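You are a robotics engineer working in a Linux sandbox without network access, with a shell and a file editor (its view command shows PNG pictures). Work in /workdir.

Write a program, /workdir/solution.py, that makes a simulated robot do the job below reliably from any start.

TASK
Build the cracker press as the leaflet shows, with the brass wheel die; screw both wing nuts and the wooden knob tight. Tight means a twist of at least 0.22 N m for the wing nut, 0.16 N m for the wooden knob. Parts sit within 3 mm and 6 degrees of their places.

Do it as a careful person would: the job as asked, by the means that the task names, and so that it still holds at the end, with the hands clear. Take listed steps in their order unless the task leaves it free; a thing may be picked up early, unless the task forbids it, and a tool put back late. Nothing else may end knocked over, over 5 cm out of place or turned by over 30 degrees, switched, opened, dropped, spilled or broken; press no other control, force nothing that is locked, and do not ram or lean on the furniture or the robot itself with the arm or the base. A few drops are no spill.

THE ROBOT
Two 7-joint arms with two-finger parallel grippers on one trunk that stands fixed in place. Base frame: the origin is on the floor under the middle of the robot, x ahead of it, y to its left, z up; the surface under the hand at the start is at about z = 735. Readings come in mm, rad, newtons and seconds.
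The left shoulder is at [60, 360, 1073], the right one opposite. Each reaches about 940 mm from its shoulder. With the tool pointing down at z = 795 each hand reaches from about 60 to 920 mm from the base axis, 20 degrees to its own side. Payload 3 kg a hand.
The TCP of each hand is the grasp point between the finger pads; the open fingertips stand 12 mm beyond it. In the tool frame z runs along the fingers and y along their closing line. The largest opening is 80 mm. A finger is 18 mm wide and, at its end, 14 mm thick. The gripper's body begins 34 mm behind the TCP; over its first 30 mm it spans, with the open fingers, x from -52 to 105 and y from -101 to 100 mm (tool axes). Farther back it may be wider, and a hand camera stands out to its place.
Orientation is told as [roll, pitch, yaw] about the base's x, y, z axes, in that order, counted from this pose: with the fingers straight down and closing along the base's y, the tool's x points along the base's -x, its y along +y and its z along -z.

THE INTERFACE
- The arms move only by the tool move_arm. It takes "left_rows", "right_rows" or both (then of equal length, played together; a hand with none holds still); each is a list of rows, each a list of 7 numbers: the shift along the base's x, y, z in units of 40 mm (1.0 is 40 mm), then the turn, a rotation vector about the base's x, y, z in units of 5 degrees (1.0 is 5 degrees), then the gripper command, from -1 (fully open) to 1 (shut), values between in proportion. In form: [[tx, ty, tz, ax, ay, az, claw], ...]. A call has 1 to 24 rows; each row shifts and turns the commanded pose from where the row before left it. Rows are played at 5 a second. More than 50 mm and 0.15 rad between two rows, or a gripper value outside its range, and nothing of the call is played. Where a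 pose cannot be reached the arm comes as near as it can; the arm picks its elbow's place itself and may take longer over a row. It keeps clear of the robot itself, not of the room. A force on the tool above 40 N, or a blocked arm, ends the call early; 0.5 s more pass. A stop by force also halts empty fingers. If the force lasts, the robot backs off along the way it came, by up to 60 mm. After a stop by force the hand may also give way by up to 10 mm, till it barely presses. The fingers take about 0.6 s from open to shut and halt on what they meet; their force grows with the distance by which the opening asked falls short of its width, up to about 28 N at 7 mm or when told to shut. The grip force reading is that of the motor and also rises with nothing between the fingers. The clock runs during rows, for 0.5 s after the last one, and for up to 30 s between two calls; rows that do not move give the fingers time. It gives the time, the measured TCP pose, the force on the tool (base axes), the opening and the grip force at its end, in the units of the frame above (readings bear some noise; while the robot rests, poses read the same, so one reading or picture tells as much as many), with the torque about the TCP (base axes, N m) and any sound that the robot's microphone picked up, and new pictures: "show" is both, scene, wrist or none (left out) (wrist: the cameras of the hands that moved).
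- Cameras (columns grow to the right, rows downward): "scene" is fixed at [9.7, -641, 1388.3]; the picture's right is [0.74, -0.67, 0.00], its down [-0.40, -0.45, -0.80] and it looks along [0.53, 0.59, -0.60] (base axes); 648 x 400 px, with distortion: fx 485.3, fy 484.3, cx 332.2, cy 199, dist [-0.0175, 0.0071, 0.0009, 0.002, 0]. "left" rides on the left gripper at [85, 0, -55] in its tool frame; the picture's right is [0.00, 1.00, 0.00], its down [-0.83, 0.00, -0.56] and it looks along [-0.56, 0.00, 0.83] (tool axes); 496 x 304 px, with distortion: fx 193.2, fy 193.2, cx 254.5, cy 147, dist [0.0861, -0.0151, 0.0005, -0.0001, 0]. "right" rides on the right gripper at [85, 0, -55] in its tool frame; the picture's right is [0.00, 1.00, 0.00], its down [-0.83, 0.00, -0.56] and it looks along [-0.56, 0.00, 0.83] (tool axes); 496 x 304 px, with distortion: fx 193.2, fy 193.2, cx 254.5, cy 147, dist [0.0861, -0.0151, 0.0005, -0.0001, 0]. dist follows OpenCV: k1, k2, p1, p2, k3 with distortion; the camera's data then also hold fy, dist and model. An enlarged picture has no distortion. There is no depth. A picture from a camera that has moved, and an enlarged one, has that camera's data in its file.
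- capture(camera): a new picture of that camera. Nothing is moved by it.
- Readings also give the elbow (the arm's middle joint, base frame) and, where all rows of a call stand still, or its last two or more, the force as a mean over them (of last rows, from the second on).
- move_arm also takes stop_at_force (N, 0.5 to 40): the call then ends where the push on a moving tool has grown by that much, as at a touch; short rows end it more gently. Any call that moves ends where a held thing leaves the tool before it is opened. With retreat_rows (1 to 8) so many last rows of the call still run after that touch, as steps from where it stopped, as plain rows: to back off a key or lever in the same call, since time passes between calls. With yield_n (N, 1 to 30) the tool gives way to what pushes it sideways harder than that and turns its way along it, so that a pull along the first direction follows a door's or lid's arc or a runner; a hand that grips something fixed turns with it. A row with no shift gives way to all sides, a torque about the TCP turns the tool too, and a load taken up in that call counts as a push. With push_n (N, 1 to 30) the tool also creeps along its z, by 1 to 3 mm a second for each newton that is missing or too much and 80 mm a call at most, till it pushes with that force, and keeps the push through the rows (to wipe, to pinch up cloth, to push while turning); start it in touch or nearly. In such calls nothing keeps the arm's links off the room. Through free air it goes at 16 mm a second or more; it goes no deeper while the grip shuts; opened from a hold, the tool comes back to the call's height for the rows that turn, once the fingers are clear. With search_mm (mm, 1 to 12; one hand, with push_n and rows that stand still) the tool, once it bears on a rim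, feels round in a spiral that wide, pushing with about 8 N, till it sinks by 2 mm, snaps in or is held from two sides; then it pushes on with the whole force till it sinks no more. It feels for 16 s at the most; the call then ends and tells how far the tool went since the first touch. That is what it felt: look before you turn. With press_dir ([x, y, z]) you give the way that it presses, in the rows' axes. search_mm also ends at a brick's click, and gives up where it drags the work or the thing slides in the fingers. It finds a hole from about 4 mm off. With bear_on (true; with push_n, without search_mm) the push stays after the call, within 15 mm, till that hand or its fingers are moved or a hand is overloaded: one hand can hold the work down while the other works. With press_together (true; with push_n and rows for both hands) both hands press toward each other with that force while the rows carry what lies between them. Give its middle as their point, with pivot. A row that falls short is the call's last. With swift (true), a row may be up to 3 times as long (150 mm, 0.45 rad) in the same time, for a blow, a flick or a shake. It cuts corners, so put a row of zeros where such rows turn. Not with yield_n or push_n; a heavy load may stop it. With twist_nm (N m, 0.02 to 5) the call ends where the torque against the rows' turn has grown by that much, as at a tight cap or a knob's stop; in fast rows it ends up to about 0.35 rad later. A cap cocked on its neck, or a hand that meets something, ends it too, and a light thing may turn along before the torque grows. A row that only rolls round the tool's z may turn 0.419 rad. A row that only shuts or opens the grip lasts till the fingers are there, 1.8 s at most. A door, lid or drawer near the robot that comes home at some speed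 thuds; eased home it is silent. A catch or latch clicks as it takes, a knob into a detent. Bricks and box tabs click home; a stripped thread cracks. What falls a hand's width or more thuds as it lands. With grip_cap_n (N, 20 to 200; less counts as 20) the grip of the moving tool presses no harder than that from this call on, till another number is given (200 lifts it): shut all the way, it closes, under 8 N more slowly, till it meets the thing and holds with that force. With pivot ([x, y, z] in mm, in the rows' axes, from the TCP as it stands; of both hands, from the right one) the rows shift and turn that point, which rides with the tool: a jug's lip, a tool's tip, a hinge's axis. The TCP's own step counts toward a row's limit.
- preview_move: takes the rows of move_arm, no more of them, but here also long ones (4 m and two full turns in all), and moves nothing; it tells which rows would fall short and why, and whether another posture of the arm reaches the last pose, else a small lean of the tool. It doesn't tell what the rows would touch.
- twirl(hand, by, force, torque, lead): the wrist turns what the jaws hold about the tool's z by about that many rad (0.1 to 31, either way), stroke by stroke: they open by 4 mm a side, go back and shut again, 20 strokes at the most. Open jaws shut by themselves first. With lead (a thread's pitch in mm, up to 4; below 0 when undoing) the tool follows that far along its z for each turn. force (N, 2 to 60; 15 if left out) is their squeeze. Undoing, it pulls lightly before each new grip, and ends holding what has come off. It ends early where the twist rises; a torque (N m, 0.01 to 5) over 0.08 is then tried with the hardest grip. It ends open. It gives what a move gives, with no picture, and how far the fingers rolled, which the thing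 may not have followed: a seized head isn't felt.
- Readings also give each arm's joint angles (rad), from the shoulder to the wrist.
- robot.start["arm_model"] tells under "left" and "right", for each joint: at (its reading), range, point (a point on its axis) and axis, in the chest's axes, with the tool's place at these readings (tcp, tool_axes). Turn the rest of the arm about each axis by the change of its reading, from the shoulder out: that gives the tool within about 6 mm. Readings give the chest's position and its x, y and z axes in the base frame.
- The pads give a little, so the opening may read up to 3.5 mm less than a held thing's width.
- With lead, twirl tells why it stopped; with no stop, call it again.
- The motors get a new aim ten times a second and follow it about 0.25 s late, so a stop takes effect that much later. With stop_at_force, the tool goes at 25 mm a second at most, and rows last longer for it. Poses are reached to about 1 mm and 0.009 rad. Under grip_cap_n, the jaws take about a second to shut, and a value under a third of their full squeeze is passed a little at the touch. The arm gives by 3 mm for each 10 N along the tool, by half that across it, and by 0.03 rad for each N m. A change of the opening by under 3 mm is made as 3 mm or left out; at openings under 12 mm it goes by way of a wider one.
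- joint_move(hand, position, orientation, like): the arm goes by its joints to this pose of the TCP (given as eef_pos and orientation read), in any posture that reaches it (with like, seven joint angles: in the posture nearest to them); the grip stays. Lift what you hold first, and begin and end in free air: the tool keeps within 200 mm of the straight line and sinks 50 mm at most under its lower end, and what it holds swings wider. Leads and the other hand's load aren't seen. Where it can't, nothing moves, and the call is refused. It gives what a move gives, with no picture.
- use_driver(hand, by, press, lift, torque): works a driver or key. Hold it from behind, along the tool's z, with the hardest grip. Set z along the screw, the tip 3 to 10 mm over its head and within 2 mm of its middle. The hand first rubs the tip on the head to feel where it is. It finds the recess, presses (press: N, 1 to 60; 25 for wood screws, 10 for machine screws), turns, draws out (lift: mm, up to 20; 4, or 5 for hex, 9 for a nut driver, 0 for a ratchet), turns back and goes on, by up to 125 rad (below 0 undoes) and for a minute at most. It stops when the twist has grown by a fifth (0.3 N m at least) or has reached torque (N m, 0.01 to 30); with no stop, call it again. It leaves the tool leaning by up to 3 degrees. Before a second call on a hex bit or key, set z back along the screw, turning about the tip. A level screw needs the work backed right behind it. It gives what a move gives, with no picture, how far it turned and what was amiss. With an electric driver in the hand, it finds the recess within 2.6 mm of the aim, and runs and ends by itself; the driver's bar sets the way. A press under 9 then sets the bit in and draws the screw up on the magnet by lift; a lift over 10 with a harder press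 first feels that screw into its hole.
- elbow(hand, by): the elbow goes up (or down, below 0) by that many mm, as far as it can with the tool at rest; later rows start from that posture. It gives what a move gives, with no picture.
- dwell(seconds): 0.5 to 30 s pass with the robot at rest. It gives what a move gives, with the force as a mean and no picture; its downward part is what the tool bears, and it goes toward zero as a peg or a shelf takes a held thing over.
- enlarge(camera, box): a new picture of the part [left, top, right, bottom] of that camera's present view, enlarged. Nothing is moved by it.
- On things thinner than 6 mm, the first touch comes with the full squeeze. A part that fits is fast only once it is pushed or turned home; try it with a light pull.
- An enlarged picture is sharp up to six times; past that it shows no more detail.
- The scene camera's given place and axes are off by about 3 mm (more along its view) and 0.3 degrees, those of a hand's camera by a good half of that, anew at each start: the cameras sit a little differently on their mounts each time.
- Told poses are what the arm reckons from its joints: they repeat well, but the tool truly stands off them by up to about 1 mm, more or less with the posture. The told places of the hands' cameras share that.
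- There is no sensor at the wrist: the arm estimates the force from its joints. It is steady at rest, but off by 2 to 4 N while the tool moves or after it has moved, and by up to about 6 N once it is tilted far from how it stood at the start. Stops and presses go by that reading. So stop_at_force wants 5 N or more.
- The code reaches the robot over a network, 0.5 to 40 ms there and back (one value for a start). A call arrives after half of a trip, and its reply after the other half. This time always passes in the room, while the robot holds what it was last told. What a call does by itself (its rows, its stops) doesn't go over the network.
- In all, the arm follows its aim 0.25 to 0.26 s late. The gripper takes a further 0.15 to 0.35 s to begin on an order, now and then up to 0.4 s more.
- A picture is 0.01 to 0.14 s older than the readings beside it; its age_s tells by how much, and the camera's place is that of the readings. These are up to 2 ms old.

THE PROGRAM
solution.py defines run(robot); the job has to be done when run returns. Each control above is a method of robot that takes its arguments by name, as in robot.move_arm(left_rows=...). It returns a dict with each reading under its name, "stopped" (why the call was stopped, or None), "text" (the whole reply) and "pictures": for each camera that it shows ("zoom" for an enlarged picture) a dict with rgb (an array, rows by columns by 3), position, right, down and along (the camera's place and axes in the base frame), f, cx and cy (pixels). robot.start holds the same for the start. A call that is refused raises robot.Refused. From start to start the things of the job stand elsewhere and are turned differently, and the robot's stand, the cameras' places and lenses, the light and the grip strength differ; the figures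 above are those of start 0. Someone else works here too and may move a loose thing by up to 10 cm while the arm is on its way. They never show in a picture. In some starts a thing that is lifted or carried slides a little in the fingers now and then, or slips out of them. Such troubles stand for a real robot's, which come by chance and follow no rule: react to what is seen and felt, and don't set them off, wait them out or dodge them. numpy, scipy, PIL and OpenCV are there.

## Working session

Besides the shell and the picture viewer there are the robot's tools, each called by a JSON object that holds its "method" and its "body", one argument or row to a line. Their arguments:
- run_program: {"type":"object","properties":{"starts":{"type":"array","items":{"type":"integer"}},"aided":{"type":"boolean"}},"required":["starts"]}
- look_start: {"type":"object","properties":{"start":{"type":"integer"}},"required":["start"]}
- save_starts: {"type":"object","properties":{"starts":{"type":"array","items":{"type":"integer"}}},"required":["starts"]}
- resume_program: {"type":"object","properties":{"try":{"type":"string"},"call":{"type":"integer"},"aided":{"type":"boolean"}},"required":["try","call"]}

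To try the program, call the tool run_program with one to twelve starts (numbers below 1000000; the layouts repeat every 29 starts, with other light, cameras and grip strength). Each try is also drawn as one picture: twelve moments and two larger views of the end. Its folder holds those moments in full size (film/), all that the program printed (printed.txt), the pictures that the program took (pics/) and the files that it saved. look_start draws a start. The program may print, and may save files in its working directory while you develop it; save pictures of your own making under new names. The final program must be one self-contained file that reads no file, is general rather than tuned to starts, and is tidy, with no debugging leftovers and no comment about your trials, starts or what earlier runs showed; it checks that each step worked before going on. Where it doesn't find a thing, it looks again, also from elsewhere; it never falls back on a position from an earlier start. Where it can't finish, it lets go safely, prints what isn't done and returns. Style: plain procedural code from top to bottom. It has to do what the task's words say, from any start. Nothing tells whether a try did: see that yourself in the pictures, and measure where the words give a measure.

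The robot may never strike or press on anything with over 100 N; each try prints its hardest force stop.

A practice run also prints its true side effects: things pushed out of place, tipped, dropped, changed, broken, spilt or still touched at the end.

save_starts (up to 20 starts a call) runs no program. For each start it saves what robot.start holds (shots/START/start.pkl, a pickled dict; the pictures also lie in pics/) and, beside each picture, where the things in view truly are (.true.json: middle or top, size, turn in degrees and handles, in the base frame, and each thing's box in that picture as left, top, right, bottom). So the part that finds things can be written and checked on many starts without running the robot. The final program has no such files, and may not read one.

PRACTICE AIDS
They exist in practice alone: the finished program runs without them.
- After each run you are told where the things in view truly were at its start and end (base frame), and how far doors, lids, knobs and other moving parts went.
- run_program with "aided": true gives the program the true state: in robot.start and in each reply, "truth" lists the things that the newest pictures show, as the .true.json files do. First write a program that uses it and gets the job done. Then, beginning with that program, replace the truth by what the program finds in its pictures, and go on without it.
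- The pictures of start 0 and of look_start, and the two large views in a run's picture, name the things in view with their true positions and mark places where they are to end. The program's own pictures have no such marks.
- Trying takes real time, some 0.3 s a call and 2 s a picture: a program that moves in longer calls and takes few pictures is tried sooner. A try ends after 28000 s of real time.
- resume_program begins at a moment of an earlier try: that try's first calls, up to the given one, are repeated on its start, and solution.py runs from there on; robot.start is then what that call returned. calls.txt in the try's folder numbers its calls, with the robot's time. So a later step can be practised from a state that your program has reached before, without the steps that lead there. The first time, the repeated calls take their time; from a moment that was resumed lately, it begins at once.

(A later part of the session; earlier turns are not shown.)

```bash
cd /workdir/dev; cat p5_take.py p6_build.py
```

```text
# ---------------------------------------------------------------- taking

# How a thing is held: its width, how far above its foot the TCP is, the step between the fingers' possible headings.
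GRIPS = {'black spacer': (18, 43, 5), 'white spacer': (18, 87, 5), 'dish': (57, 24, 5), 'holder': (57.5, 24, 5),
         'die': (48, 17.5, 5), 'barrel': (48, 75, 5), 'plunger': (9.5, 116, 90), 'top plate': (52, 17, 180),
         'nut': (17, 17, 180), 'ring': (30, 19, 5), 'knob': (48, 32, 5)}


def merit(hand, tool, columns, points, rise):
    """How well a tool pose suits an arm that comes down to it from rise above; at 0 or less it won't do."""
    roll = abs(roll_of(hand, tool))
    reach = [stretch(hand, shift(z=z) @ tool) for z in (0, rise)]
    if roll > 135 or max(reach) > FULL_STRETCH or min(reach) < FOLDED or wrist(hand, tool)[2] < TABLE + 120:
        return -99.0
    heights = (0,) if tilt(tool) > 165 else (0, 25, 60, 120)
    room = min(clearance(hand, shift(z=z) @ tool, columns, points) for z in heights)
    strain = roll / 500 + ramp(roll + 180 - tilt(tool), 125, 200) + ramp(reach[0], FULL_STRETCH - 25, FULL_STRETCH + 25)
    return min(room - 1, 12) / (1 + 2 * strain)


def near(points, pose, radius=330):
    return points[np.hypot(*(points[:, :2] - pose[:2, 3]).T) < radius]


def gape(width):
    return min(width + 13, 80)


def grip(hand, thing, grasp, width, cock=np.eye(4)):
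    """Looks at a thing from above and from close by, and grips it. A grasp is the tool's pose in the thing's frame
    once the fingers are shut; they come to it turned by cock. Tells whether it holds the thing; it doesn't if things
    have been moved."""
    kind, model, approach = thing['kind'], SHAPES[thing['kind']], grasp @ cock
    park(other_hand(hand))
    now.claw[hand] = claw_for(gape(width))
    travel(hand, shift(z=60) @ thing['pose'] @ approach)
    views = [wide_view(hand)]
    from_afar, still = check_around(thing, views)
    if not still:
        return False
    top = apply(thing['pose'], model['skin'])[:, 2].max()
    move(hand, at_height(thing['pose'] @ approach, top + 38), step=16)
    views.append(close_view(hand, apply(thing['pose'], model['skin']), 10))
    pose = resettle(kind, thing['pose'], views, 4, screens(thing))[0]
    if resettle(kind, pose, views[1:], 2, screens(thing))[1] < 0.42:
        if from_afar > 0.45:
            return False
        raise lost(thing, 'is not where it was')
    before, thing['pose'], tool = thing['pose'] @ approach, pose, pose @ approach
    if np.abs(tool - before)[:3, :3].max() > 0.15:
        return False
    move(hand, at_height(tool, top + 18))
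    reached = feel(hand, tool, 5) <= 3
    if reached:
        set_fingers(hand, 0)
    if not (reached and -5.5 < opening(hand) - width < 5):
        thing['misses'] += 1
        raise lost(thing, 'is not between the fingers')
    thing['in hand'], thing['width'] = inverse(grasp), opening(hand)
    thing['in hand'][[0, 2], 3] = (inverse(tcp(hand)) @ pose)[[0, 2], 3]
    now.held[hand] = thing
    return True


def lift_off(hand):
    """Lifts the held thing, or puts it back and lets go if it is caught."""
    start = now.aim[hand]
    if play(hand, way(hand, start, shift(z=30) @ start, 8), stop_at_force=25):
        move(hand, start, step=4)
        raise Setback(f'the {let_go(hand)["kind"]} is caught')


def see_in_hand(hand, views):
    """Measures how a thing sits in the fingers, where it may have slid or swung. Tells the score."""
    thing, tool = now.held[hand], tcp(hand)
    model, pads = SHAPES[thing['kind']], tool @ shift(z=5)
    sideways = tilt(DOWN @ thing['in hand']) > 30
    freedom = [1.5, 0.3, 4, 0.5, 2, 0.5 if sideways else 3 * (model['period'] > 0)]
    pose, score = thing['pose'], 0.0
    guesses = [pose] + (look_alikes('nut', pose, views) if thing['kind'] == 'nut' else [])
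    for slid, swung, guess in product(range(0, 31, 6), (0, -8, 8, -16, 16), guesses):
        if score < 0.65 or slid == swung == 0:
            first = pads @ shift(z=slid) @ turn('y', swung) @ inverse(pads) @ guess
            other, merit = fit(model, first, views, freedom, 4, axes=tool, pivot=pads[:3, 3])
            if merit > 1.1 * score:
                pose, score = other, merit
    square = DOWN @ inverse(tool) @ pose
    thing['in hand'] = DOWN @ (upright(square) if tilt(square) < 1.5 else square)
    follow_load(hand)
    return score


def let_go(hand):
    thing = now.held.pop(hand)
    set_fingers(hand, opening(hand) + 12)
    return thing


# ---------------------------------------------------------------- building

def stage(kind, guide, x, seat, entry, lowest=0.0, thread=0.0, twist=0.0):
    """A step of the leaflet: a part goes on a guide, x from its middle along the line of the posts. Over the table,
    seat is the height at which it comes to rest, entry that at which it meets the guide, and lowest the least height
    of the TCP that leaves the hand clear. A screwed part goes the last mm on a thread, until it holds a twist."""
    return SimpleNamespace(kind=kind, guide=guide, x=x, seat=TABLE + seat, entry=TABLE + entry, lowest=TABLE + lowest,
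                           thread=thread, twist=twist)


OVER_POSTS = stage('holder', 'base', 0, 64, POST_TOP)
STEPS = [*(stage('black spacer', 'base', s * POST_X, 18, POST_TOP, 162) for s in SIDES),
         stage('dish', 'base', 0, 18, 22), OVER_POSTS,
         stage('die', 'holder', 0, 72, 89, 101), stage('barrel', 'holder', 0, 82, 89),
         stage('plunger', 'barrel', 0, 82, 162),
         *(stage('white spacer', 'base', s * POST_X, 72, POST_TOP, 162) for s in SIDES),
         stage('top plate', 'plunger', 0, 162, 222, 192),
         *(stage('nut', 'base', s * POST_X, 174, POST_TOP, 192, thread=8, twist=0.5) for s in SIDES),
         stage('ring', 'plunger', 0, 174, 222, 192), stage('knob', 'plunger', 0, 210, 222, 192, thread=6, twist=0.4)]
PITCH = 1.25
START_ROLL = 90
ROD_PLAY = 8  # degrees by which the knob takes the square rod along in its hole


def seat_of(step, height):
    """The pose of a step's part, headed as the base is, on its way down."""
    return shift(*named(step.guide)['pose'][:2, 3], height) @ turn('z', heading(named('base')['pose'])) @ shift(step.x)


def best_turn(hand, thing, step, in_hand):
    """The merit of the best of a seat's equal turns for a thing that is held so, and that turn."""
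    width, seat = GRIPS[step.kind][0], seat_of(step, step.seat)
    allowed_for = ['plunger'] if step.thread else [step.guide] if step.lowest > TABLE and not step.x else []
    columns, options = hand_columns(width, width + 12), []
    points = near(obstacles(thing, *map(named, allowed_for)), seat)
    spins = turns_of(SHAPES[step.kind]['period'])
    if step.thread:
        spins = [turn('z', START_ROLL - roll_of(hand, seat @ inverse(in_hand)))]
    for spin in spins:
        tool = seat @ spin @ inverse(in_hand)
        low, high = max(tool[2, 3], step.lowest), tool[2, 3] + max(step.entry, TABLE + POST_TOP) - step.seat + 16
        options.append((merit(hand, at_height(tool, low), columns, points, high - low), spin))
    return max(options, key=lambda option: option[0])


def plan_grasp(thing, step, pose):
    """The best hand and grasp, after their merit, that take a thing that stands so straight to its seat."""
    width, height, period = GRIPS[thing['kind']]
    columns, points = hand_columns(width, gape(width)), near(obstacles(thing), pose)
    options = []
    for hand in HANDS if tilt(pose) < 25 else ():
        there = None
        for spin in turns_of(period):
            grasp = shift(z=height) @ spin @ DOWN
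            here = merit(hand, pose @ grasp, columns, points, 180)
            if here > 0:
                if there is None or SHAPES[thing['kind']]['period']:
                    there = best_turn(hand, thing, step, inverse(grasp))[0]
                if there > 0:
                    ease = 1 - stretch(hand, pose @ grasp) / 1000
                    options.append((min(here, there) + 0.2 * (here + there) + ease, hand, grasp))
    return max(options, key=lambda option: option[0], default=(0, None, None))


def guide_view(hand, step):
    rim = circle(8 if step.x or step.guide == 'plunger' else 30, 0, n=8)[:, :3]
    if step.kind == 'holder':
        rim = np.array([(s * POST_X, 0, 0) for s in SIDES])
    return past_load(close_view(hand, np.vstack([apply(seat_of(step, step.entry - z), rim) for z in (0, 15)]), 10))


def see_guide(step, views):
    """Measures where the top of a step's guide is."""
    guide = named(step.guide)
    top = seat_of(step, step.entry)[:3, 3]
    freedom = [2, 2, 1, 0.3, 0.3, 1.5 * (SHAPES[step.guide]['period'] > 0)]
    pose, score = guide['pose'], 0.0
    for first in [pose] + neighbours(pose, 4) + neighbours(pose, 8):
        if score < 0.5:
            other = fit(SHAPES[step.guide], first, views, freedom, 3, screens(guide), pivot=top)
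            pose, score = other if other[1] > 1.2 * score else (pose, score)
    if score < 0.33:
        raise Setback(f'the {step.guide} is not to be seen')
    set_pose(guide, at_height(upright(pose, apply(inverse(guide['pose']), top)), guide['pose'][2, 3]))


def stations(hand, step, spin):
    """Two tool poses from which the camera sees a step's guide past the held thing."""
    seat, held = seat_of(step, step.entry + 20), inverse(now.held[hand]['in hand'])
    if step.kind == 'top plate':
        return [seat @ spin @ held @ shift(y=85 * s) for s in SIDES]
    swing = turn('z', -np.copysign(75, roll_of(hand, seat @ spin @ held)))
    return [seat @ aside @ spin @ held @ shift(x=-35) for aside in (swing, np.eye(4))]


def askew(hand, step):
    """Whether the held thing has swung or slid too far in the fingers to be put on."""
    thing = now.held[hand]
    swung = tilt(DOWN @ thing['in hand'])
    if swung > (5 if step.thread else 20) or opening(hand) < thing['width'] - 2.5:
        return True
    return swung > 3 and best_turn(hand, thing, step, thing['in hand'])[0] <= 0


def line_up(hand, step):
    """Carries the held thing over its guide, looks at both from three places and lines them up. Gives its turn."""
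    thing = now.held[hand]
    for _ in range(3):
        spin, views = best_turn(hand, thing, step, thing['in hand'])[1], []
        for station in stations(hand, step, spin):
            travel(hand, station)
            overview = wide_view(hand)
            views.append(past_load(overview))
            if not check_around(landmark(), views)[1]:
                break
            views.append(guide_view(hand, step))
        else:
            break
    else:
        raise Setback('the base does not stay in its place')
    score = see_in_hand(hand, [overview, close_view(hand, points_of([thing]), 8)])
    if score < 0.4 or askew(hand, step):
        raise Setback(f'the {step.kind} sits badly in the fingers')
    if step.kind == 'top plate':
        see_guide(OVER_POSTS, views)
    see_guide(step, views)
    over = seat_of(step, step.entry + 12) @ spin @ inverse(thing['in hand'])
    move(hand, at_height(over, now.aim[hand][2, 3]), over)
    views.append(guide_view(hand, step))
    see_guide(step, views)
    close = seat_of(step, step.entry + 5) @ spin @ inverse(thing['in hand'])
    move(hand, close)
    if apart(tcp(hand), close) > 0.6:
        move(hand, close)
    return spin


def sink(hand, height):
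    """Lowers the TCP to a height, feeling for the hole where the held thing bears on a rim; not so with the holder on
    the tops of the posts, where it would cock. Tells whether it got there."""
    thing = now.held[hand]
    for _ in range(2):
        start = now.aim[hand]
        slow = at_height(start, max(start[2, 3] - 18, height))
        play(hand, way(hand, start, slow, 2.5) + way(hand, slow, at_height(start, height), 5), stop_at_force=12)
        if thing['kind'] == 'holder' and thing['pose'][2, 3] > TABLE + POST_TOP - 12:
            return False
        if tcp(hand)[2, 3] > height + 4:
            play(hand, [now.aim[hand]] * 2, push_n=8, search_mm=4)
        if tcp(hand)[2, 3] <= height + 4:
            return True
    return False


def roll(hand, degrees, pace, **options):
    """Rolls the tool clockwise about its z, by pace degrees a row. Tells whether that was stopped."""
    count = int(abs(degrees) / pace) + 1
    return play(hand, [now.aim[hand] @ turn('z', degrees * (k + 1) / count) for k in range(count)], **options)


def half_turn(hand, thing, step, pace, **options):
    """Turns the held thing clockwise as far as the wrist goes. Tells whether it got tight."""
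    while (rest := roll_of(hand, now.aim[hand]) + START_ROLL) > 2:
        stopped = roll(hand, rest, pace, twist_nm=step.twist, **options)
        if stopped and 'torque' not in stopped:
            raise lost(thing, f'could not be turned: {stopped}')
        if stopped and roll(hand, 30, 2, twist_nm=step.twist):
            return True
    return False


def screw(hand, step, free):
    """Screws the held thing down in half turns until it holds its twist, slowly after the first free ones. A hand that
    is off the thread's axis is pulled round it, which shows where the axis is."""
    thing = now.held.pop(hand)
    axis, foot = thing['pose'][:2, 3], thing['pose'][2, 3]
    for count in range(26):
        aim, start = now.aim[hand], tcp(hand)
        if half_turn(hand, thing, step, 23 if count < free else 7.6, **(dict(push_n=6) if count < 3 else {})):
            if count < free:
                raise lost(thing, 'jams before it is down')
            now.held[hand], thing['width'] = thing, opening(hand)
            return
        if roll_of(hand, start) > START_ROLL - 30:
            axis = 0.3 * axis + 0.35 * (start + tcp(hand))[:2, 3]
        set_fingers(hand, max(thing['width'] + 12, 46))
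        now.aim[hand][:2, 3], foot = aim[:2, 3], max(foot - PITCH / 2, step.seat)
        centred = shift(*axis, max(foot + GRIPS[step.kind][1], step.lowest)) @ turn('z', yaw_of(now.aim[hand])) @ DOWN
        play(hand, [centred @ turn('z', -22.5 * k) for k in range(9)])
        play(hand, [centred @ turn('z', -180)])
        set_fingers(hand, 0)
        if abs(opening(hand) - thing['width']) > 3:
            raise lost(thing, 'does not lie between the fingers as it did')
    raise lost(thing, 'does not get tight')


def look_at_seat(step, home, views, others):
    """A step's part as the views show it at home, with its score. The holder's collar hides less of the die than its
    model does, and a nut may stand at any heading."""
    model, others = SHAPES[step.kind], () if step.kind == 'die' else others
    spins = turns_of(20)[:9] if step.kind == 'nut' else [np.eye(4)]
    freedom = [2, 2, 0.5, 0, 0, 6 * (model['period'] > 0)]
    pose, score = best_of([fit(model, home @ spin, views, freedom, 3, others) for spin in spins])
    return pose, score * colour_match(model, pose, views, others)


def leave_seated(hand, step, home):
    """Lets go of a step's part and checks that it is at home. With the knob, the rod is first turned back to the
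    middle of its play."""
    if step.kind == 'knob':
        set_fingers(hand, opening(hand) + 10)
        set_fingers(hand, 0)
        roll(hand, -ROD_PLAY, 2)
    thing = let_go(hand)
    thing.update(pose=home, level=step.seat - TABLE)
    move(hand, shift(z=50) @ now.aim[hand], step=16)
    pose, score = look_at_seat(step, home, [close_view(hand, points_of([thing]), 15)], screens(thing))
    if score < SURE and not step.thread:
        raise lost(thing, 'is not on its seat')
    thing.update(pose=home @ turn('z', heading(pose) - heading(home)), built=True)


def insert(hand, step):
    """Puts the held thing on its guide, lowers it as far as the hand can go, screws it tight if need be and lets go."""
    thing = now.held[hand]
    spin = line_up(hand, step)
    home, above = seat_of(step, step.seat) @ spin, shift(z=20) @ now.aim[hand]
    if step.kind == 'top plate':
        over_posts = seat_of(OVER_POSTS, OVER_POSTS.entry + 5) @ spin @ inverse(thing['in hand'])
        if sink(hand, over_posts[2, 3]):
            move(hand, over_posts)
    if not sink(hand, max((home @ inverse(thing['in hand']))[2, 3] + step.thread - 1, step.lowest)):
        move(hand, above, step=8)
        see_in_hand(hand, [close_view(hand, points_of([thing]), 8)])
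        raise Setback(f'the {step.kind} does not go on')
    if step.thread:
        screw(hand, step, step.thread / (PITCH / 2) - 3)
    leave_seated(hand, step, home)


def on_guide(pose, step):
    return apart(pose, seat_of(step, 0)) < 4 and step.seat - 3 < pose[2, 3] < step.entry - 2 and tilt(pose) < 8


def screw_in_place(thing, step):
    """Takes hold of a part that hangs on its thread and screws it tight."""
    width, height, period = GRIPS[step.kind]
    hand = min(HANDS, key=lambda hand: stretch(hand, thing['pose'] @ DOWN))
    grasps = [shift(z=max(height, step.lowest - thing['pose'][2, 3])) @ spin @ DOWN for spin in turns_of(period)]
    if not grip(hand, thing, min(grasps, key=lambda grasp: abs(roll_of(hand, thing['pose'] @ grasp))), width):
        raise Setback(f'the {step.kind} has moved')
    screw(hand, step, 0)
    leave_seated(hand, step, seat_of(step, step.seat))
```

```bash
cd /workdir/dev; cat p4_look.py p8_seek.py p9_job.py hook.py r1.py r2.py ctx.sh
```

```text
# ---------------------------------------------------------------- looking

# Where the left hand looks from, and its pitch; the right hand mirrors it.
SURVEY = [(430, 300, 12), (520, 170, 15), (610, 390, 15), (720, 220, 12)]
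SECOND_SURVEY = [(720, 380, 12), (640, 170, 12), (540, 380, 10), (400, 180, 8)]
# What is on the table, in the order in which it is sought, and how far above the table it usually rests.
INVENTORY = [('leaflet', 0), ('base', 0), ('left tray', 0), ('right tray', 0),
             ('ring', 4), ('die', 12), ('top plate', 8), ('holder', 12), ('knob', 4),
             ('white spacer', 6), ('white spacer', 6), ('plunger', 4), ('barrel', 4), ('spare die', 12), ('dish', 4),
             ('black spacer', 4), ('black spacer', 4), ('nut', 4), ('nut', 4)]
SURE = 0.2
MOUNT = shift(85, 0, -55) @ turn('y', -34.26) @ turn('z', 90)  # where a camera is meant to sit on its hand


def view_from(hand, picture):
    tool = tcp(hand)
    return make_view(picture, tool @ now.mount[hand], placed(fingers(opening(hand)), tool), now.wood[hand])


def wide_view(hand):
    return view_from(hand, now.robot.capture(camera=hand)['pictures'][hand])


def close_view(hand, points, margin):
    """An enlarged view of points, with a margin in mm."""
    lens = now.lens[hand]
    local = apply(inverse(tcp(hand) @ now.mount[hand]), points)
    pixels = local[:, :2] / local[:, 2:] * lens['f'] + (lens['cx'], lens['cy'])
    centre, size = (pixels.max(0) + pixels.min(0)) / 2, np.array(lens['rgb'].shape[1::-1])
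    share = np.clip(((np.ptp(pixels, axis=0) + 2 * margin * lens['f'] / local[:, 2].mean()) / size).max(), 0.2, 0.98)
    corner = np.clip(centre - share * size / 2, 0, (1 - share) * size)
    box = [int(v) for v in (*corner, *corner + share * size)]
    return view_from(hand, now.robot.enlarge(camera=hand, box=box)['pictures']['zoom'])


def past_load(view):
    """A view, just taken, without what the hands hold."""
    return masked(view, solids_of(now.held.values()), 2)


def wood_in(view):
    """The colour of the table in a view: that of the warmer half of its top, but for the warmest things on it."""
    points = np.array([(x, y, TABLE) for x in range(330, 700, 8) for y in range(-460, 461, 8)])
    colours = pick(view['rgb'], project(view, points[in_sight(view, points, [])])[0][None])[0] + 1
    order = np.argsort(colours[:, 0] / colours[:, 2])
    return np.median(colours[order[int(0.5 * len(order)):int(0.85 * len(order))]], 0)


def calibrate(hand):
    """Takes a camera's colour cast from the table, and its true place on the hand from the fingers."""
    now.lens[hand] = now.robot.capture(camera=hand)['pictures'][hand]
    now.mount[hand], now.wood[hand] = MOUNT, WOOD
    now.wood[hand] = wood_in(view_from(hand, now.lens[hand]))
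    picture = now.robot.enlarge(camera=hand, box=[100, 150, 410, 304])['pictures']['zoom']
    view = make_view(picture, MOUNT, [], now.wood[hand])
    tries = [fit(finger_shape(opening(hand)), shift(x=x), [view], [3, 3, 3, 0, 0, 0], 4) for x in (-3, 0, 3)]
    now.mount[hand] = inverse(best_of(tries)[0]) @ MOUNT


def survey(places):
    """Views of the whole table from both hands."""
    views = []
    for x, y, pitch in places:
        for hand, side in zip(HANDS, (1, -1)):
            goal = shift(x, side * y, 1040) @ turn('y', pitch) @ DOWN
            if hand not in now.held:
                now.claw[hand] = -1.0
                travel(hand, goal)
                if hand not in now.mount:
                    calibrate(hand)
                views.append(wide_view(hand))
    return views


def rests_of(kind, level, leans=None):
    return [resting(kind, lean, TABLE + level) for lean in leans or ((0, 90) if kind == 'nut' else (0,))]


def area_for(kind):
    """Where to seek a kind of thing, as x0, x1, y0, y1: around the trays, once they are found."""
    trays = [thing['pose'][:2, 3] for thing in now.things if 'tray' in thing['kind']]
    if len(trays) < 2:
        return 290, 960, -560 * (kind != 'left tray'), 520 * (kind != 'right tray')
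    x = np.mean(trays, 0)[0]
    return x - 200, x + 290, trays[1][1] - 220, trays[0][1] + 300


def square_around(pose, half):
    x, y = pose[:2, 3]
    return x - half, x + half, y - half, y + half


def take_stock():
    """Finds all things on the table, looking again from elsewhere if one is not plain to see."""
    views, more = survey(SURVEY), []
    for kind, level in INVENTORY:
        area, rests = area_for(kind), rests_of(kind, level)
        pose, score = find(kind, rests, views, area, things_but())
        if score < (SURE if 'tray' in kind else 0.33):
            more = more or survey(SECOND_SURVEY)
            pose, score = best_of([find(kind, rests, some, area, things_but()) for some in (views + more, more)])
        if score < SURE and kind in ('base', 'left tray', 'right tray'):
            raise Setback(f'the {kind} is not to be found')
        now.things.append(dict(kind=kind, pose=shift(550, 0, TABLE) if pose is None else pose, level=level,
                               built=kind == 'base', lost=score < SURE / 2, misses=0, vain=0))


def things_but(*but):
    return [thing for thing in now.things if not thing['lost'] and not any(thing is other for other in but)]


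def named(kind):
    return next(thing for thing in now.things if thing['kind'] == kind)


def screens(thing):
    """The solids that may hide a thing."""
    return solids_of([other for other in things_but(thing, *now.held.values())
                      if apart(other['pose'], thing['pose']) < 260 and 'tray' not in other['kind']])


def landmark():
    """The part by which the press is found: the base, until the top plate hides it."""
    return named('top plate' if named('top plate')['built'] else 'base')


def set_pose(thing, pose):
    """Notes where a thing is; the base and the top plate take the rest of the press along."""
    change = pose @ inverse(thing['pose'])
    for other in now.things:
        if other is thing or thing['kind'] in ('base', 'top plate') and thing['built'] and other['built']:
            other['pose'] = change @ other['pose']


def spot(thing, views, thorough):
    """Finds a thing in the views where it was, or else where someone may have moved it; a thorough search allows for
    its having toppled. Tells its score."""
    kind, before = thing['kind'], thing['pose']
    pose, score = resettle(kind, before, views, 5, screens(thing))
    if score < 0.45:
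        centre = shift(*middle(kind, before))
        known = [other for other in things_but(thing) if not (thing['built'] and other['built'])]
        toppled = kind in LYING and (thorough or tilt(before) > 45)
        rests = rests_of(kind, thing['level'], (0, LYING[kind]) if toppled else None)
        elsewhere, merit = find(kind, rests, views, square_around(centre, 180), known)
        if merit > max(0.33, score + 0.1) and apart(shift(*middle(kind, elsewhere)), centre) < 125:
            pose, score = elsewhere, merit
    if thing['built']:
        change = heading(pose) - heading(before)
        pose = at_height(upright(pose), before[2, 3]) @ turn('z', wrap(change, 180) - change)
    if score > 0.33 and np.abs(points_of([thing]) - apply(pose, SHAPES[kind]['skin'])).max() > 2.5:
        set_pose(thing, pose)
    return score


def check_around(thing, views):
    """Finds a thing and its loose neighbours in the views. Tells its score, and whether all stand where they stood."""
    loose = [other for other in things_but(thing, *now.held.values()) if other['kind'] in GRIPS and not other['built']
             and apart(other['pose'], thing['pose']) < 200
             and share_seen(other['kind'], other['pose'], views, screens(other)) > 0.7]
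    before = [other['pose'] for other in [thing] + loose]
    scores = [spot(other, views, other is thing) for other in [thing] + loose]
    return scores[0], all(apart(pose, other['pose']) < 8 for pose, other in zip(before, [thing] + loose))


# ---------------------------------------------------------------- after a setback

def look_around(pose, margin):
    """Views of a place, and of a margin around it, from three sides or from as near to them as an arm gets."""
    hand = min(HANDS, key=lambda hand: np.hypot(*(pose[:2, 3] - SHOULDERS[hand][:2])))
    park(other_hand(hand))
    now.claw[hand], views = -1.0, []
    for yaw in (-75, 0, 75):
        above = at_height(shift(*pose[:3, 3]), 1020) @ turn('z', bearing(hand, pose) + yaw)
        with suppress(Setback):
            travel(hand, above @ shift(x=-40) @ turn('y', 15) @ DOWN)
        views.append(close_view(hand, pose[None, :3, 3], margin))
    return views


def find_anyhow(thing, step, views, mirages=()):
    """The best pose, with its score, for a thing that may have fallen onto its seat, its guide or anywhere else."""
    kind, known = thing['kind'], things_but(thing) + list(mirages)
    found = [look_at_seat(step, seat_of(step, step.seat), views, solids_of(known))]
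    if found[0][1] < 0.45 or step.thread:
        leans = (0, LYING[kind]) if kind in LYING else (0,)
        rests = rests_of(kind, 3, leans) + (rests_of(kind, 12) if kind in ON_SUPPORTS else [])
        found.append(find(kind, rests, views, area_for(kind), known))
        for part in (part for part in floors() if part['built']):
            rests = rests_of(kind, FLOORS[part['kind']][2], leans)
            found.append(find(kind, rests, views, square_around(part['pose'], 110), known))
        for height in np.arange(step.seat + 6, step.entry + 1, 6) if kind != 'die' else ():
            found += [match(kind, seat_of(step, height) @ spin, views, 4, solids_of(known))
                      for spin in (turns_of(30)[:6] if kind == 'nut' else [np.eye(4)])]
    return best_of(found)


def seek(thing, step):
    """Looks for a lost thing around its last place, and then all over the table; takes a closer look if in doubt. A
    doubtful find is good enough in the end, since a thing is looked at again before it is gripped."""
    views, mirages, best = look_around(at_height(thing['pose'], TABLE), 300), [], (None, 0.0)
    if share_seen(landmark()['kind'], landmark()['pose'], views, screens(landmark())) > 0.5:
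        spot(landmark(), views, False)
    for places in ((), (), SURVEY, SECOND_SURVEY, ()):
        if best[1] < 0.36:
            views += survey(places)
            pose, score = find_anyhow(thing, step, views, mirages)
            if 0 < score < 0.55:
                mirages.append(dict(thing, pose=pose))
                pose, score = find_anyhow(thing, step, look_around(shift(*middle(step.kind, pose)), 70))
            best = best_of([best, (pose, score)])
    pose, score = best
    thing['vain'] += score <= SURE
    if score > SURE:
        seated = score > 0.36 and on_guide(pose, step) and pose[2, 3] < step.seat + 3 and not step.thread
        thing.update(pose=seat_of(step, step.seat) if seated else pose, level=floor_at(pose[:3, 3]) - TABLE,
                     lost=False, built=seated)


def recover(step):
    """Lifts an empty hand clear, and looks for a step's part if it is lost."""
    for hand in HANDS:
        if hand not in now.held and tcp(hand)[2, 3] < 1000:
            set_fingers(hand, opening(hand) + 12)
            move(hand, shift(z=40) @ now.aim[hand], step=10)
    for thing in now.things:
        if thing['lost'] and thing['kind'] == step.kind and thing['vain'] < 3 and not now.held:
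            seek(thing, step)


# ---------------------------------------------------------------- the job

def loose_parts(step):
    return [thing for thing in things_but() if thing['kind'] == step.kind and not thing['built']]


def fetch(step):
    """Takes a step's part in a hand that can bring it to its seat, first moving it elsewhere if need be."""
    for _ in range(10):
        plans = [(*plan_grasp(thing, step, thing['pose']), thing) for thing in loose_parts(step)]
        if not plans:
            raise Setback(f'no {step.kind} is to be found')
        plans.sort(key=lambda plan: -plan[0])
        _, hand, grasp, thing = plans[0]
        if hand and thing['misses'] < 2:
            if grip(hand, thing, grasp, GRIPS[step.kind][0]):
                lift_off(hand)
                return
        elif not any(make_way(part, step) for *_, part in plans):
            break
    raise lost(thing, 'cannot be taken')


def parts_built():
    return sum(thing['built'] for thing in now.things)


def install(step):
    """Does a step, trying again after setbacks. Tells whether it is done."""
    wanted = parts_built() + 1
    for attempt in range(12):
        try:
            if attempt:
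                recover(step)
            for hand in list(now.held):
                if attempt % 2 == 0 or askew(hand, step):
                    set_down(hand, step)
            hanging = [thing for thing in loose_parts(step) if step.thread and on_guide(thing['pose'], step)]
            if hanging and not now.held:
                screw_in_place(hanging[0], step)
            if parts_built() < wanted:
                if not now.held:
                    fetch(step)
                insert(*now.held, step)
            return True
        except (Setback, now.robot.Refused) as trouble:
            print(f'{step.kind}: {trouble}')
    return False


def withdraw(step):
    """Puts down what a hand still holds, and takes both hands away."""
    for hand in HANDS:
        try:
            if hand in now.held:
                set_down(hand, step)
            park(hand)
        except (Setback, now.robot.Refused) as trouble:
            print(f'withdrawing the {hand} hand: {trouble}')


def begin(robot):
    now.robot, now.reading, now.things = robot, robot.start, []
    now.claw, now.held, now.mount, now.wood, now.lens = dict.fromkeys(HANDS, -1.0), {}, {}, {}, {}
    now.aim = {hand: tcp(hand) for hand in HANDS}


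def run(robot):
    begin(robot)
    to_do = list(STEPS)
    try:
        take_stock()
        bring_base_near()
        while to_do and install(to_do[0]):
            del to_do[0]
    except (Setback, robot.Refused) as trouble:
        print(f'Cannot begin: {trouble}')
    withdraw((to_do or STEPS)[0])
    print('Not done: ' + ', '.join(step.kind for step in to_do) if to_do else 'The press is built.')


# ================= development hook (not part of the final program)
import pickle, os, time, sys, traceback
np.set_printoptions(precision=1, suppress=True, linewidth=200)
DEV = SimpleNamespace(calls=0, truth={}, n=0, log=open('log.txt', 'w', buffering=1), t0=time.time())
NAMES={'press base':'base','steel drip dish':'dish','short black spacer':'black spacer','long white spacer':'white spacer','die holder':'holder','red top plate':'top plate','brass wheel die':'die','steel ribbon die':'spare die','press barrel':'barrel','plunger':'plunger','blue stop ring':'ring','wing nut':'nut','wooden knob':'knob','press parts tray':'left tray','press fittings tray':'right tray'}
import builtins
def L(*a): builtins.print('[%d %.0fs]' % (DEV.calls, now.reading.get('clock', 0)), *a, file=DEV.log)
def P(p): return '(%.1f %.1f %.1f h%.1f t%.1f)' % (*p[:3, 3], heading(p), tilt(p))
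def T(p): return '(%.1f %.1f %.1f y%.1f t%.1f)' % (*p[:3, 3], yaw_of(p), 180 - tilt(p))
class Proxy:
    def __init__(s, r): s.r = r; s.start = r.start; s.Refused = r.Refused
    def __getattr__(s, k):
        f = getattr(s.r, k)
        def g(**kw):
            r = f(**kw); DEV.calls += 1
            if r.get('truth'): DEV.truth = r['truth']
            if k not in ('capture', 'enlarge', 'preview_move'):
                h = kw.get('hand') or ('left' if 'left_rows' in kw else 'right'); old = now.reading; now.reading = r
                rows = kw.get(h + '_rows', [])
                L('  ', k if k != 'move_arm' else 'mv', h[0], len(rows), T(tcp(h)), 'w%.1f' % opening(h), 'F', np.array(r[h + '_ft_force']), 'Mz%.2f' % r[h + '_moment'][2], 'q7 %.0f' % np.degrees(r[h + '_joint angles'][6]),
                  {a: b for a, b in kw.items() if 'rows' not in a and a != 'hand'} or '', 'STOP ' + r['stopped'].split(': ', 1)[-1][:70] if r['stopped'] else '', r.get('heard') or '')
                if k != 'move_arm' or 'search_mm' in kw or 'twist_nm' in kw and r['stopped']: L(r['text'].split('clock:')[0][:400].replace('\n', '|'))
                now.reading = old
            return r
        return g
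_make_view = make_view
def make_view(picture, camera, screen, wood):
    v = _make_view(picture, camera, screen, wood); DEV.n += 1; v['id'] = DEV.n
    os.makedirs('v', exist_ok=True); pickle.dump((picture, camera, screen, wood), open('v/%03d.pkl' % DEV.n, 'wb'))
    return v
_fit = fit; DEV.depth = 0; DEV.fits = []
def fit(model, pose, views, freedom, reach, others=(), axes=None, pivot=None):
    out, score = _fit(model, pose, views, freedom, reach, others, axes, pivot)
    kind = next((k for k, m in SHAPES.items() if m is model), 'fingers')
    if not DEV.depth:
        DEV.fits.append(dict(kind=kind, pose=pose, views=[v['id'] for v in views], freedom=freedom, reach=reach, others=list(others), axes=axes, pivot=pivot, out=out, score=score, call=DEV.calls))
        near_ = [t for t in DEV.truth if NAMES.get(t['name']) == kind]; tr = ''
        if near_:
            m = middle(kind, out); t = min(near_, key=lambda t: np.linalg.norm(m - t['centre'])); tr = 'err %s yaw %d tilt %d' % (m - t['centre'], t['yaw'], t['tilt'])
        d = out[:3, 3] - pose[:3, 3]
        L('fit#%d' % (len(DEV.fits) - 1), kind, [v['id'] for v in views], P(out), 'moved', d if axes is None else d @ axes[:3, :3], 's%.2f' % score, tr)
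    return out, score
_find = find
def find(kind, *a):
    DEV.depth += 1
    try: r = _find(kind, *a)
    finally: DEV.depth -= 1
    L('find', kind, None if r[0] is None else P(r[0]), 's%.2f' % r[1]); return r
def traced(name, show=lambda r: ''):
    f = globals()[name]
    def g(*a, **k):
        t = time.process_time(); r = f(*a, **k); L(name, *[x for x in a if isinstance(x, str)], '->', show(r), 'cpu %.1f' % (time.process_time() - t)); return r
    globals()[name] = g
def checkpoint(tag):
    state = {k: v for k, v in vars(now).items() if k not in ('robot', 'reading')}
    pickle.dump(state, open('ck_%s.pkl' % tag, 'wb')); pickle.dump(DEV.fits, open('fits.pkl', 'wb'))
    L('==== checkpoint', tag, 'real %.0f' % (time.time() - DEV.t0))
def restore(robot, path):
    begin(Proxy(robot)); vars(now).update(pickle.load(open(path, 'rb'))); now.aim = {hand: tcp(hand) for hand in HANDS}
traced('plan_shift', lambda r: r and (r.hand, T(r.grasp), r.width, r.stands_up))
traced('plan_shove', lambda r: r and (r[0], T(r[1]), r[2][:2]))
traced('plan_put', lambda r: (round(r[0], 1), r[1] is not None and P(r[1])))
traced('find_anyhow', lambda r: (r[0] is not None and P(r[0]), r[1]))
traced('look_at_seat', lambda r: (P(r[0]), round(r[1], 2)))
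_print = print
def print(*a): _print(*a); L('PRINT', *a)
def steps_from(first):
    try:
        if first < 0:
            take_stock(); checkpoint('stock'); bring_base_near(); checkpoint('base')
        for k, step in list(enumerate(STEPS))[max(first,0):]:
            if not install(step):
                print('NOT DONE', k); checkpoint('fail'); break
            checkpoint(k)
        withdraw(step)
    except Exception:
        traceback.print_exc(file=sys.stdout); checkpoint('fail')
def run(robot):
    begin(Proxy(robot)); steps_from(-1)
def run(robot):
    restore(robot, '/workdir/runs/034_start39/ck_fail.pkl')
    for t in now.things: t['vain'] = 0; t['misses'] = 0
    t = named('top plate'); t['lost'] = False
    print(install(STEPS[9]))
#!/bin/sh
# ctx.sh run from to [kind]: moves and prints between two call numbers; last fit of each series of one kind
cd /workdir/runs; awk -F'[][ ]' -v a=$2 -v b=$3 '$2>=a&&$2<=b' $1*/log.txt | awk -v k="${4:-NONE}" '/fit#/{ if($0 ~ "fit#[0-9]+ " k){ s=$0; sub(/.* s0/,"0",s); s=s+0; if(last==""||s>=best){last=$0;best=s} }; next} {if(last)print last; last=""; print}' | sed 's/np.float64//g; s/{.stop_at_force.: /{/; s/F \[[^]]*\] Mz[-0-9.]* //' | cut -c1-${5:-150}
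```

```bash
cd /workdir/runs; for s in 60 62 69 74 68; do echo "== $s"; grep -n "PRINT\|STOP.*40\|above" 037_start$s/log.txt | cut -c1-170; done; cat 037_start60/printed.txt | tail -20
```

```text
== 60
46:[27 62s]    mv r 1 (700.1 -72.0 766.2 y18.0 t0.1) w15.8 F [ 0.7 -0.2  1.9] Mz-0.04 q7 10  STOP the force on the tool passed its limit at 40 N (the readings are from  
113:[51 103s] PRINT black spacer: the black spacer slipped out of the fingers
583:[197 371s] PRINT plunger: the plunger slipped out of the fingers
893:[282 744s] PRINT plunger: the plunger is not between the fingers
1295:[413 1088s] PRINT white spacer: the white spacer slipped out of the fingers
1985:[714 1613s] PRINT knob: the knob slipped out of the fingers
== 62
1364:[402 702s] PRINT nut: the nut is not between the fingers
1492:[424 778s] PRINT nut: the nut is not between the fingers
== 69
1111:[417 690s] PRINT nut: the nut is not between the fingers
1294:[445 769s] PRINT nut: the nut is not between the fingers
== 74
922:[359 598s] PRINT nut: the nut is not between the fingers
== 68
585:[244 385s] PRINT top plate: the top plate slipped out of the fingers
812:[301 491s] PRINT nut: the nut slipped out of the fingers
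1350:[401 790s] PRINT nut: the nut slipped out of the fingers
1644:[499 974s] PRINT nut: the nut is not where it was
2128:[583 1207s] PRINT nut: the nut is not where it was
black spacer: the black spacer slipped out of the fingers
plunger: the plunger slipped out of the fingers
plunger: the plunger is not between the fingers
white spacer: the white spacer slipped out of the fingers
knob: the knob slipped out of the fingers
```

```bash
cd /workdir/dev; ./ctx.sh 037_start60 18 52 "black" 200; grep -n "^\[2[4-8] " ../runs/037_start60/log.txt | grep mv
```

```text
[19 17s]    mv r 8 (719.7 -219.6 1040.1 y-0.0 t12.3) w80.0 q7 12   
[20 17s] find leaflet (916.9 -106.9 735.6 h2.9 t0.0) s0.67
[20 17s] find base (700.2 -71.5 735.1 h168.1 t0.0) s0.72
[20 17s] find left tray (704.9 175.9 735.0 h-88.2 t0.0) s0.52
[20 17s] find right tray (679.2 -373.1 734.9 h-81.4 t0.0) s0.56
[20 17s] find ring (594.2 -461.4 740.9 h0.0 t0.0) s0.84
[20 17s] find die (660.6 -375.9 745.0 h0.0 t0.0) s0.84
[20 17s] find top plate (877.9 211.8 742.6 h129.0 t5.2) s0.78
[20 17s] find holder (684.5 210.6 748.8 h91.7 t2.5) s0.66
[20 17s] find knob (706.5 -477.8 741.0 h0.0 t0.0) s0.59
[20 17s] find white spacer (753.0 92.8 741.1 h0.0 t0.0) s0.63
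[20 17s] find white spacer (812.8 94.9 741.1 h0.0 t0.0) s0.58
[20 17s] find plunger (724.0 -397.3 741.1 h19.4 t0.0) s0.61
[20 17s] find barrel (729.9 -305.4 741.0 h-0.0 t0.0) s0.45
[20 17s] find spare die (648.9 -298.6 745.9 h0.0 t0.0) s0.67
[20 17s] find dish (622.2 98.3 741.0 h-0.0 t0.0) s0.65
[20 17s] find black spacer (581.3 283.9 741.1 h-0.0 t0.0) s0.59
[20 17s] find black spacer (774.1 216.8 741.1 h-0.0 t0.0) s0.55
[20 17s] find nut (582.6 -381.9 741.0 h98.4 t0.0) s0.55
[20 17s] find nut (535.3 -230.1 743.3 h114.6 t90.0) s0.50
[20 17s] ==== checkpoint stock real 305
[21 50s]    mv l 11 (459.9 429.6 1030.3 y-0.2 t0.2) w80.0 q7 -8   
[22 53s]    mv r 10 (700.2 -71.8 953.8 y17.9 t0.1) w9.9 q7 10   
[24 57s]    mv r 17 (699.3 -71.9 780.0 y18.4 t0.0) w9.9 q7 10   
[25 60s]    mv r 9 (700.1 -72.0 765.3 y18.4 t0.0) w9.9 q7 10 {7.0}  
[26 61s]    mv r 2 (700.1 -72.0 765.3 y18.4 t0.0) w9.9 q7 10   
[27 62s]    mv r 1 (700.1 -72.0 766.2 y18.0 t0.1) w15.8 q7 10  STOP the force on the tool passed its limit at 40 N (the readings are from  
[28 65s]    mv r 14 (654.8 -36.7 765.8 y17.6 t0.3) w27.3 q7 16   
[29 66s]    mv r 1 (650.9 -31.7 765.6 y17.9 t0.2) w10.5 q7 16   
[30 70s]    mv r 13 (650.9 -32.0 954.7 y17.9 t0.0) w10.5 q7 14   
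[31 70s] ==== checkpoint base real 352
[32 74s]    mv r 14 (460.3 -429.9 1029.8 y-0.0 t0.3) w10.5 q7 -7   
[33 78s]    mv l 10 (581.6 283.9 912.2 y-55.3 t0.1) w30.7 q7 -47   
[34 78s] fit#24 black spacer [15] (581.4 282.8 737.5 h-0.0 t0.0) moved [ 0.1 -1.1 -3.5] s0.81 err [ 0.4 -1.2 -3.5] yaw -13 tilt 0
[35 80s]    mv l 7 (582.3 283.7 824.7 y-55.2 t0.2) w30.7 q7 -47   
[36 80s] fit#34 black spacer [16] (581.0 283.7 740.9 h0.0 t0.0) moved [-0.1  0.2 -0.1] s0.87 err [-0.  -0.3 -0.1] yaw -13 tilt 0
[37 82s]    mv l 3 (580.8 284.4 804.8 y-55.2 t0.4) w30.7 q7 -46   
[38 83s]    mv l 5 (580.8 282.7 784.2 y-55.2 t0.4) w30.7 q7 -46 {7.0}  
[39 84s]    mv l 1 (581.0 283.8 784.2 y-54.8 t0.0) w17.1 q7 -46   
[40 86s]    mv l 4 (580.9 283.8 813.6 y-54.8 t0.0) w17.1 q7 -46 {25}  
[41 90s]    mv l 18 (729.7 -45.6 988.8 y-4.2 t0.2) w17.1 q7 27   
[44 94s]    mv l 12 (706.1 -77.9 989.1 y-78.6 t0.1) w17.1 q7 -41   
[47 94s] fit#59 black spacer [19, 21] (705.8 -78.1 945.6 h-23.6 t0.4) moved [-0.2 -0.3  0.2] s0.94 err [-0.  -0.1 -0.4] yaw -37 tilt 1
[48 97s]    mv l 5 (710.2 -50.4 981.5 y-79.1 t0.1) w17.1 q7 -43   
[50 98s]    mv l 2 (710.1 -50.5 974.4 y-79.1 t0.1) w17.1 q7 -43   
[51 103s]    mv l 20 (709.5 -50.6 917.7 y-79.1 t0.1) w7.4 q7 -43 {12} STOP the force on the tool changed by as much as was asked; the commanded p 
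[51 103s] PRINT black spacer: the black spacer slipped out of the fingers
[52 104s]    mv l 1 (709.5 -50.5 917.6 y-79.1 t0.1) w19.5 q7 -43   
43:[24 57s]    mv r 17 (699.3 -71.9 780.0 y18.4 t0.0) w9.9 F [ 0.1 -0.3  1.2] Mz0.15 q7 10   
44:[25 60s]    mv r 9 (700.1 -72.0 765.3 y18.4 t0.0) w9.9 F [-1.8 -1.4  5.3] Mz0.09 q7 10 {'stop_at_force': 7.0}  
45:[26 61s]    mv r 2 (700.1 -72.0 765.3 y18.4 t0.0) w9.9 F [-0.7 -1.   3.2] Mz0.08 q7 10   
46:[27 62s]    mv r 1 (700.1 -72.0 766.2 y18.0 t0.1) w15.8 F [ 0.7 -0.2  1.9] Mz-0.04 q7 10  STOP the force on the tool passed its limit at 40 N (the readings are from  
47:[28 65s]    mv r 14 (654.8 -36.7 765.8 y17.6 t0.3) w27.3 F [ 9.6 -6.2 -1.2] Mz0.02 q7 16   
```

```bash
cd /workdir/dev; ./ctx.sh 037_start62 385 440 "nut" 170
```

```text
[385 658s]    mv r 3 (695.2 -97.1 769.4 y112.7 t0.1) w25.1 q7 -80   
[386 659s]    mv r 3 (695.4 -97.0 758.5 y112.6 t0.1) w25.1 q7 -80 {7.0}  
[387 660s]    mv r 1 (695.4 -97.0 758.4 y112.6 t0.1) w11.5 q7 -80   
[388 662s]    mv r 4 (695.7 -97.6 788.2 y112.6 t0.1) w11.5 q7 -80 {25}  
[389 662s] fit#976 nut [124] (690.1 -99.6 773.1 h112.6 t89.9) moved [-0.6 -0.1 -3.9] s0.84 err [-0.2  0.5  0.1] yaw 113 tilt 90
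[389 662s] plan_put right -> (6, '(706.3 -74.3 743.3 h75.0 t89.8)') cpu 2.3
[390 668s]    mv r 13 (711.4 -76.0 924.7 y75.3 t0.4) w11.5 q7 -46   
[391 671s]    mv r 13 (712.3 -76.2 788.8 y74.9 t0.2) w11.5 q7 -45   
[392 673s]    mv r 6 (711.8 -75.9 766.8 y74.9 t0.2) w11.5 q7 -45 {7.0}  
[393 674s]    mv r 5 (712.6 -76.1 758.6 y74.9 t0.1) w11.5 q7 -44 {7.0}  
[394 675s]    mv r 1 (712.2 -75.6 757.4 y74.9 t0.1) w23.5 q7 -44   
[395 677s]    mv r 6 (711.9 -76.4 797.8 y74.8 t0.2) w23.5 q7 -45   
[395 677s] plan_put right -> ((5.6), '(741.4 -252.0 745.6 h0.0 t18.0)') cpu 8.1
[395 677s] plan_shift -> ('right', '(0.0 6.9 11.3 y90.0 t68.0)', 37, True) cpu 8.9
[396 690s]    mv r 19 (717.5 -77.4 914.8 y165.1 t21.8) w50.5 q7 -137   
[397 690s] fit#993 nut [125] (708.3 -71.1 743.2 h73.1 t89.5) moved [-0.1 -1.2 -0. ] s0.55 err [ 1.4 -0.2 -0.7] yaw 75 tilt 90
[398 694s]    mv r 9 (719.0 -74.6 789.5 y163.1 t21.4) w50.5 q7 -137   
[399 694s] fit#1029 nut [126] (707.1 -71.3 743.4 h73.1 t89.7) moved [-0.3 -2.1  0.1] s0.74 err [ 0.1 -0.4 -0.6] yaw 75 tilt 90
[400 699s]    mv r 3 (717.8 -74.7 769.4 y163.1 t21.4) w50.5 q7 -137   
[401 701s]    mv r 4 (718.3 -74.4 750.8 y163.1 t21.4) w50.5 q7 -138 {7.0}  
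[402 702s]    mv r 1 (717.5 -74.3 749.7 y163.2 t21.9) w0.0 q7 -138  STOP the held thing left the tool; the commanded pose is now the measured o 
[402 702s] PRINT nut: the nut is not between the fingers
[403 703s]    mv r 1 (717.6 -74.4 749.7 y163.2 t21.9) w12.0 q7 -138   
[404 705s]    mv r 6 (717.6 -74.0 789.7 y163.2 t21.9) w12.0 q7 -137   
[405 710s]    mv r 24 (696.4 -52.8 940.0 y29.9 t1.1) w79.8 q7 -2   
[406 713s]    mv r 12 (682.4 -39.9 1020.6 y-51.0 t14.9) w79.8 q7 69   
[408 716s]    mv r 12 (671.4 -87.8 1020.3 y24.0 t14.9) w79.8 q7 2   
[410 719s]    mv r 13 (714.3 -110.5 1020.0 y99.1 t15.0) w79.8 q7 -66   
[411 719s] fit#1040 nut [127, 128, 129] (585.1 81.4 909.0 h-89.0 t0.0) moved [-0.5 -0.4  0. ] s0.29 err [-110.9   21.4   -0.5] yaw -59 tilt 0
[411 719s] look_at_seat -> ('(585.1 81.4 909.0 h-89.0 t0.0)', (0.0)) cpu 0.9
[411 719s] find nut (684.5 -81.0 743.2 h-102.4 t90.0) s0.38
[411 719s] find nut (748.8 87.7 752.7 h144.2 t0.0) s0.08
[411 719s] find nut (709.8 55.8 910.8 h8.7 t0.0) s0.03
[411 719s] find nut None s0.00
[411 719s] fit#1048 nut [127, 128, 129] (584.9 81.4 912.0 h-73.0 t0.0) moved [ 0.1 -0.8 -3. ] s0.33 err [-111.1   21.4    2.5] yaw -59 tilt 0
[411 719s] find_anyhow -> ('(684.5 -81.0 743.2 h-102.4 t90.0)', (0.3784460113464636)) cpu 17.0
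[412 742s]    mv r 22 (648.3 -48.7 1019.9 y-50.2 t14.9) w79.8 q7 68   
[414 745s]    mv r 12 (637.1 -96.1 1019.8 y24.9 t14.9) w79.8 q7 1   
[416 748s]    mv r 12 (680.6 -118.6 1020.5 y99.6 t15.2) w79.8 q7 -65   
[417 748s] fit#1066 nut [130, 131, 132] (585.6 81.8 909.0 h-30.9 t0.0) moved [0. 0. 0.] s0.00 err [-110.4   21.8   -0.5] yaw -59 tilt 0
[417 748s] look_at_seat -> ('(585.6 81.8 909.0 h169.1 t0.0)', 0.0) cpu 0.2
[417 748s] find nut (685.2 -79.6 743.2 h-101.8 t90.0) s0.46
[417 748s] find nut None s0.00
[417 748s] find nut (618.3 -30.4 914.1 h23.2 t90.0) s0.09
[417 748s] find nut None s0.00
[417 748s] fit#1078 nut [130, 131, 132] (585.6 81.8 921.0 h-40.9 t0.0) moved [0. 0. 0.] s0.00 err [-110.4   21.8   11.5] yaw -59 tilt 0
[417 748s] find_anyhow -> ('(685.2 -79.6 743.2 h-101.8 t90.0)', (0.4562367945374125)) cpu 5.3
[417 748s] plan_put right -> ((5.6), '(741.4 -252.0 745.0 h-0.0 t14.0)') cpu 7.4
[417 748s] plan_shift -> ('right', '(-0.0 7.3 12.4 y90.0 t64.0)', 37, True) cpu 9.1
[418 767s]    mv r 18 (672.1 -76.8 941.2 y-11.8 t26.1) w49.8 q7 57   
[419 767s] fit#1095 nut [133] (687.2 -80.9 738.2 h-104.4 t89.7) moved [ 0.8  2.2 -1. ] s0.52 err [ 2.  -1.3 -5.8] yaw 79 tilt 90
[420 770s]    mv r 11 (672.7 -76.4 789.8 y-11.9 t25.9) w49.8 q7 62   
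[421 770s] fit#1117 nut [134] (686.4 -79.1 743.5 h-101.6 t90.3) moved [0.1 0.4 0.2] s0.78 err [ 1.1 -0.  -0.5] yaw 79 tilt 90
[422 775s]    mv r 3 (673.0 -75.9 769.0 y-11.8 t26.2) w49.8 q7 63   
[423 776s]    mv r 4 (673.8 -76.7 750.9 y-11.9 t26.3) w49.8 q7 63 {7.0}  
[424 778s]    mv r 1 (673.9 -76.8 750.6 y-11.9 t26.3) w15.5 q7 63   
[424 778s] PRINT nut: the nut is not between the fingers
[425 779s]    mv r 1 (673.8 -76.8 750.6 y-11.9 t26.3) w27.6 q7 63   
[426 780s]    mv r 6 (673.7 -76.6 791.1 y-11.9 t26.3) w27.6 q7 62   
[427 784s]    mv r 16 (661.2 -47.4 1020.8 y-51.0 t14.9) w79.9 q7 66   
[429 787s]    mv r 13 (650.2 -95.1 1020.5 y24.3 t15.3) w79.9 q7 -1   
[431 790s]    mv r 12 (692.8 -117.9 1020.4 y99.1 t14.8) w79.9 q7 -68   
[432 790s] fit#1139 nut [135, 136, 137] (585.5 80.5 908.9 h-94.0 t0.0) moved [-0.2 -1.3 -0.1] s0.24 err [-110.5   20.5   -0.6] yaw -59 tilt 0
[432 790s] look_at_seat -> ('(585.5 80.5 908.9 h-94.0 t0.0)', (0.0)) cpu 0.9
[432 790s] find nut (687.2 -76.3 743.2 h-39.1 t90.2) s0.55
[432 790s] find nut None s0.00
[432 790s] find nut (676.9 78.4 907.4 h168.9 t0.0) s0.09
[432 790s] find nut (738.0 137.5 817.0 h-60.1 t90.1) s0.08
[432 790s] fit#1146 nut [135, 136, 137] (585.6 81.9 915.8 h-94.7 t0.0) moved [-0.1 -0.1  0.8] s0.25 err [-110.4   21.9    6.3] yaw -59 tilt 0
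[432 790s] find_anyhow -> ('(687.2 -76.3 743.2 h-39.1 t90.2)', (0.5451763115980699)) cpu 10.5
[433 806s]    mv r 23 (654.8 -53.7 1019.9 y-51.1 t15.0) w79.9 q7 66   
[435 810s]    mv r 13 (644.3 -100.3 1019.8 y24.1 t15.1) w79.9 q7 -1   
[437 813s]    mv r 12 (687.4 -123.5 1020.4 y98.9 t15.0) w79.9 q7 -68   
[438 813s] fit#1163 nut [138, 139, 140] (585.6 81.8 909.0 h-30.9 t0.0) moved [0. 0. 0.] s0.00 err [-110.4   21.8   -0.5] yaw -59 tilt 0
[438 813s] look_at_seat -> ('(585.6 81.8 909.0 h169.1 t0.0)', 0.0) cpu 0.2
[438 813s] find nut (688.4 -76.4 743.2 h-39.3 t90.3) s0.45
[438 813s] find nut None s0.00
[438 813s] find nut (670.3 -36.6 915.4 h-119.3 t89.9) s0.09
[438 813s] find nut None s0.00
[438 813s] fit#1175 nut [138, 139, 140] (585.6 81.8 921.0 h-40.9 t0.0) moved [0. 0. 0.] s0.00 err [-110.4   21.8   11.5] yaw -59 tilt 0
[438 813s] find_anyhow -> ('(688.4 -76.4 743.2 h-39.3 t90.3)', (0.4540350713812952)) cpu 4.3
[438 813s] plan_shove -> ('left', '(665.3 -104.6 749.9 y50.7 t0.0)', array([22.2, 27.1])) cpu 1.2
[439 822s]    mv r 16 (459.7 -429.9 1030.1 y0.1 t0.1) w79.9 q7 -6   
[440 827s]    mv l 18 (665.3 -104.5 940.7 y50.6 t0.2) w0.0 q7 90   
```

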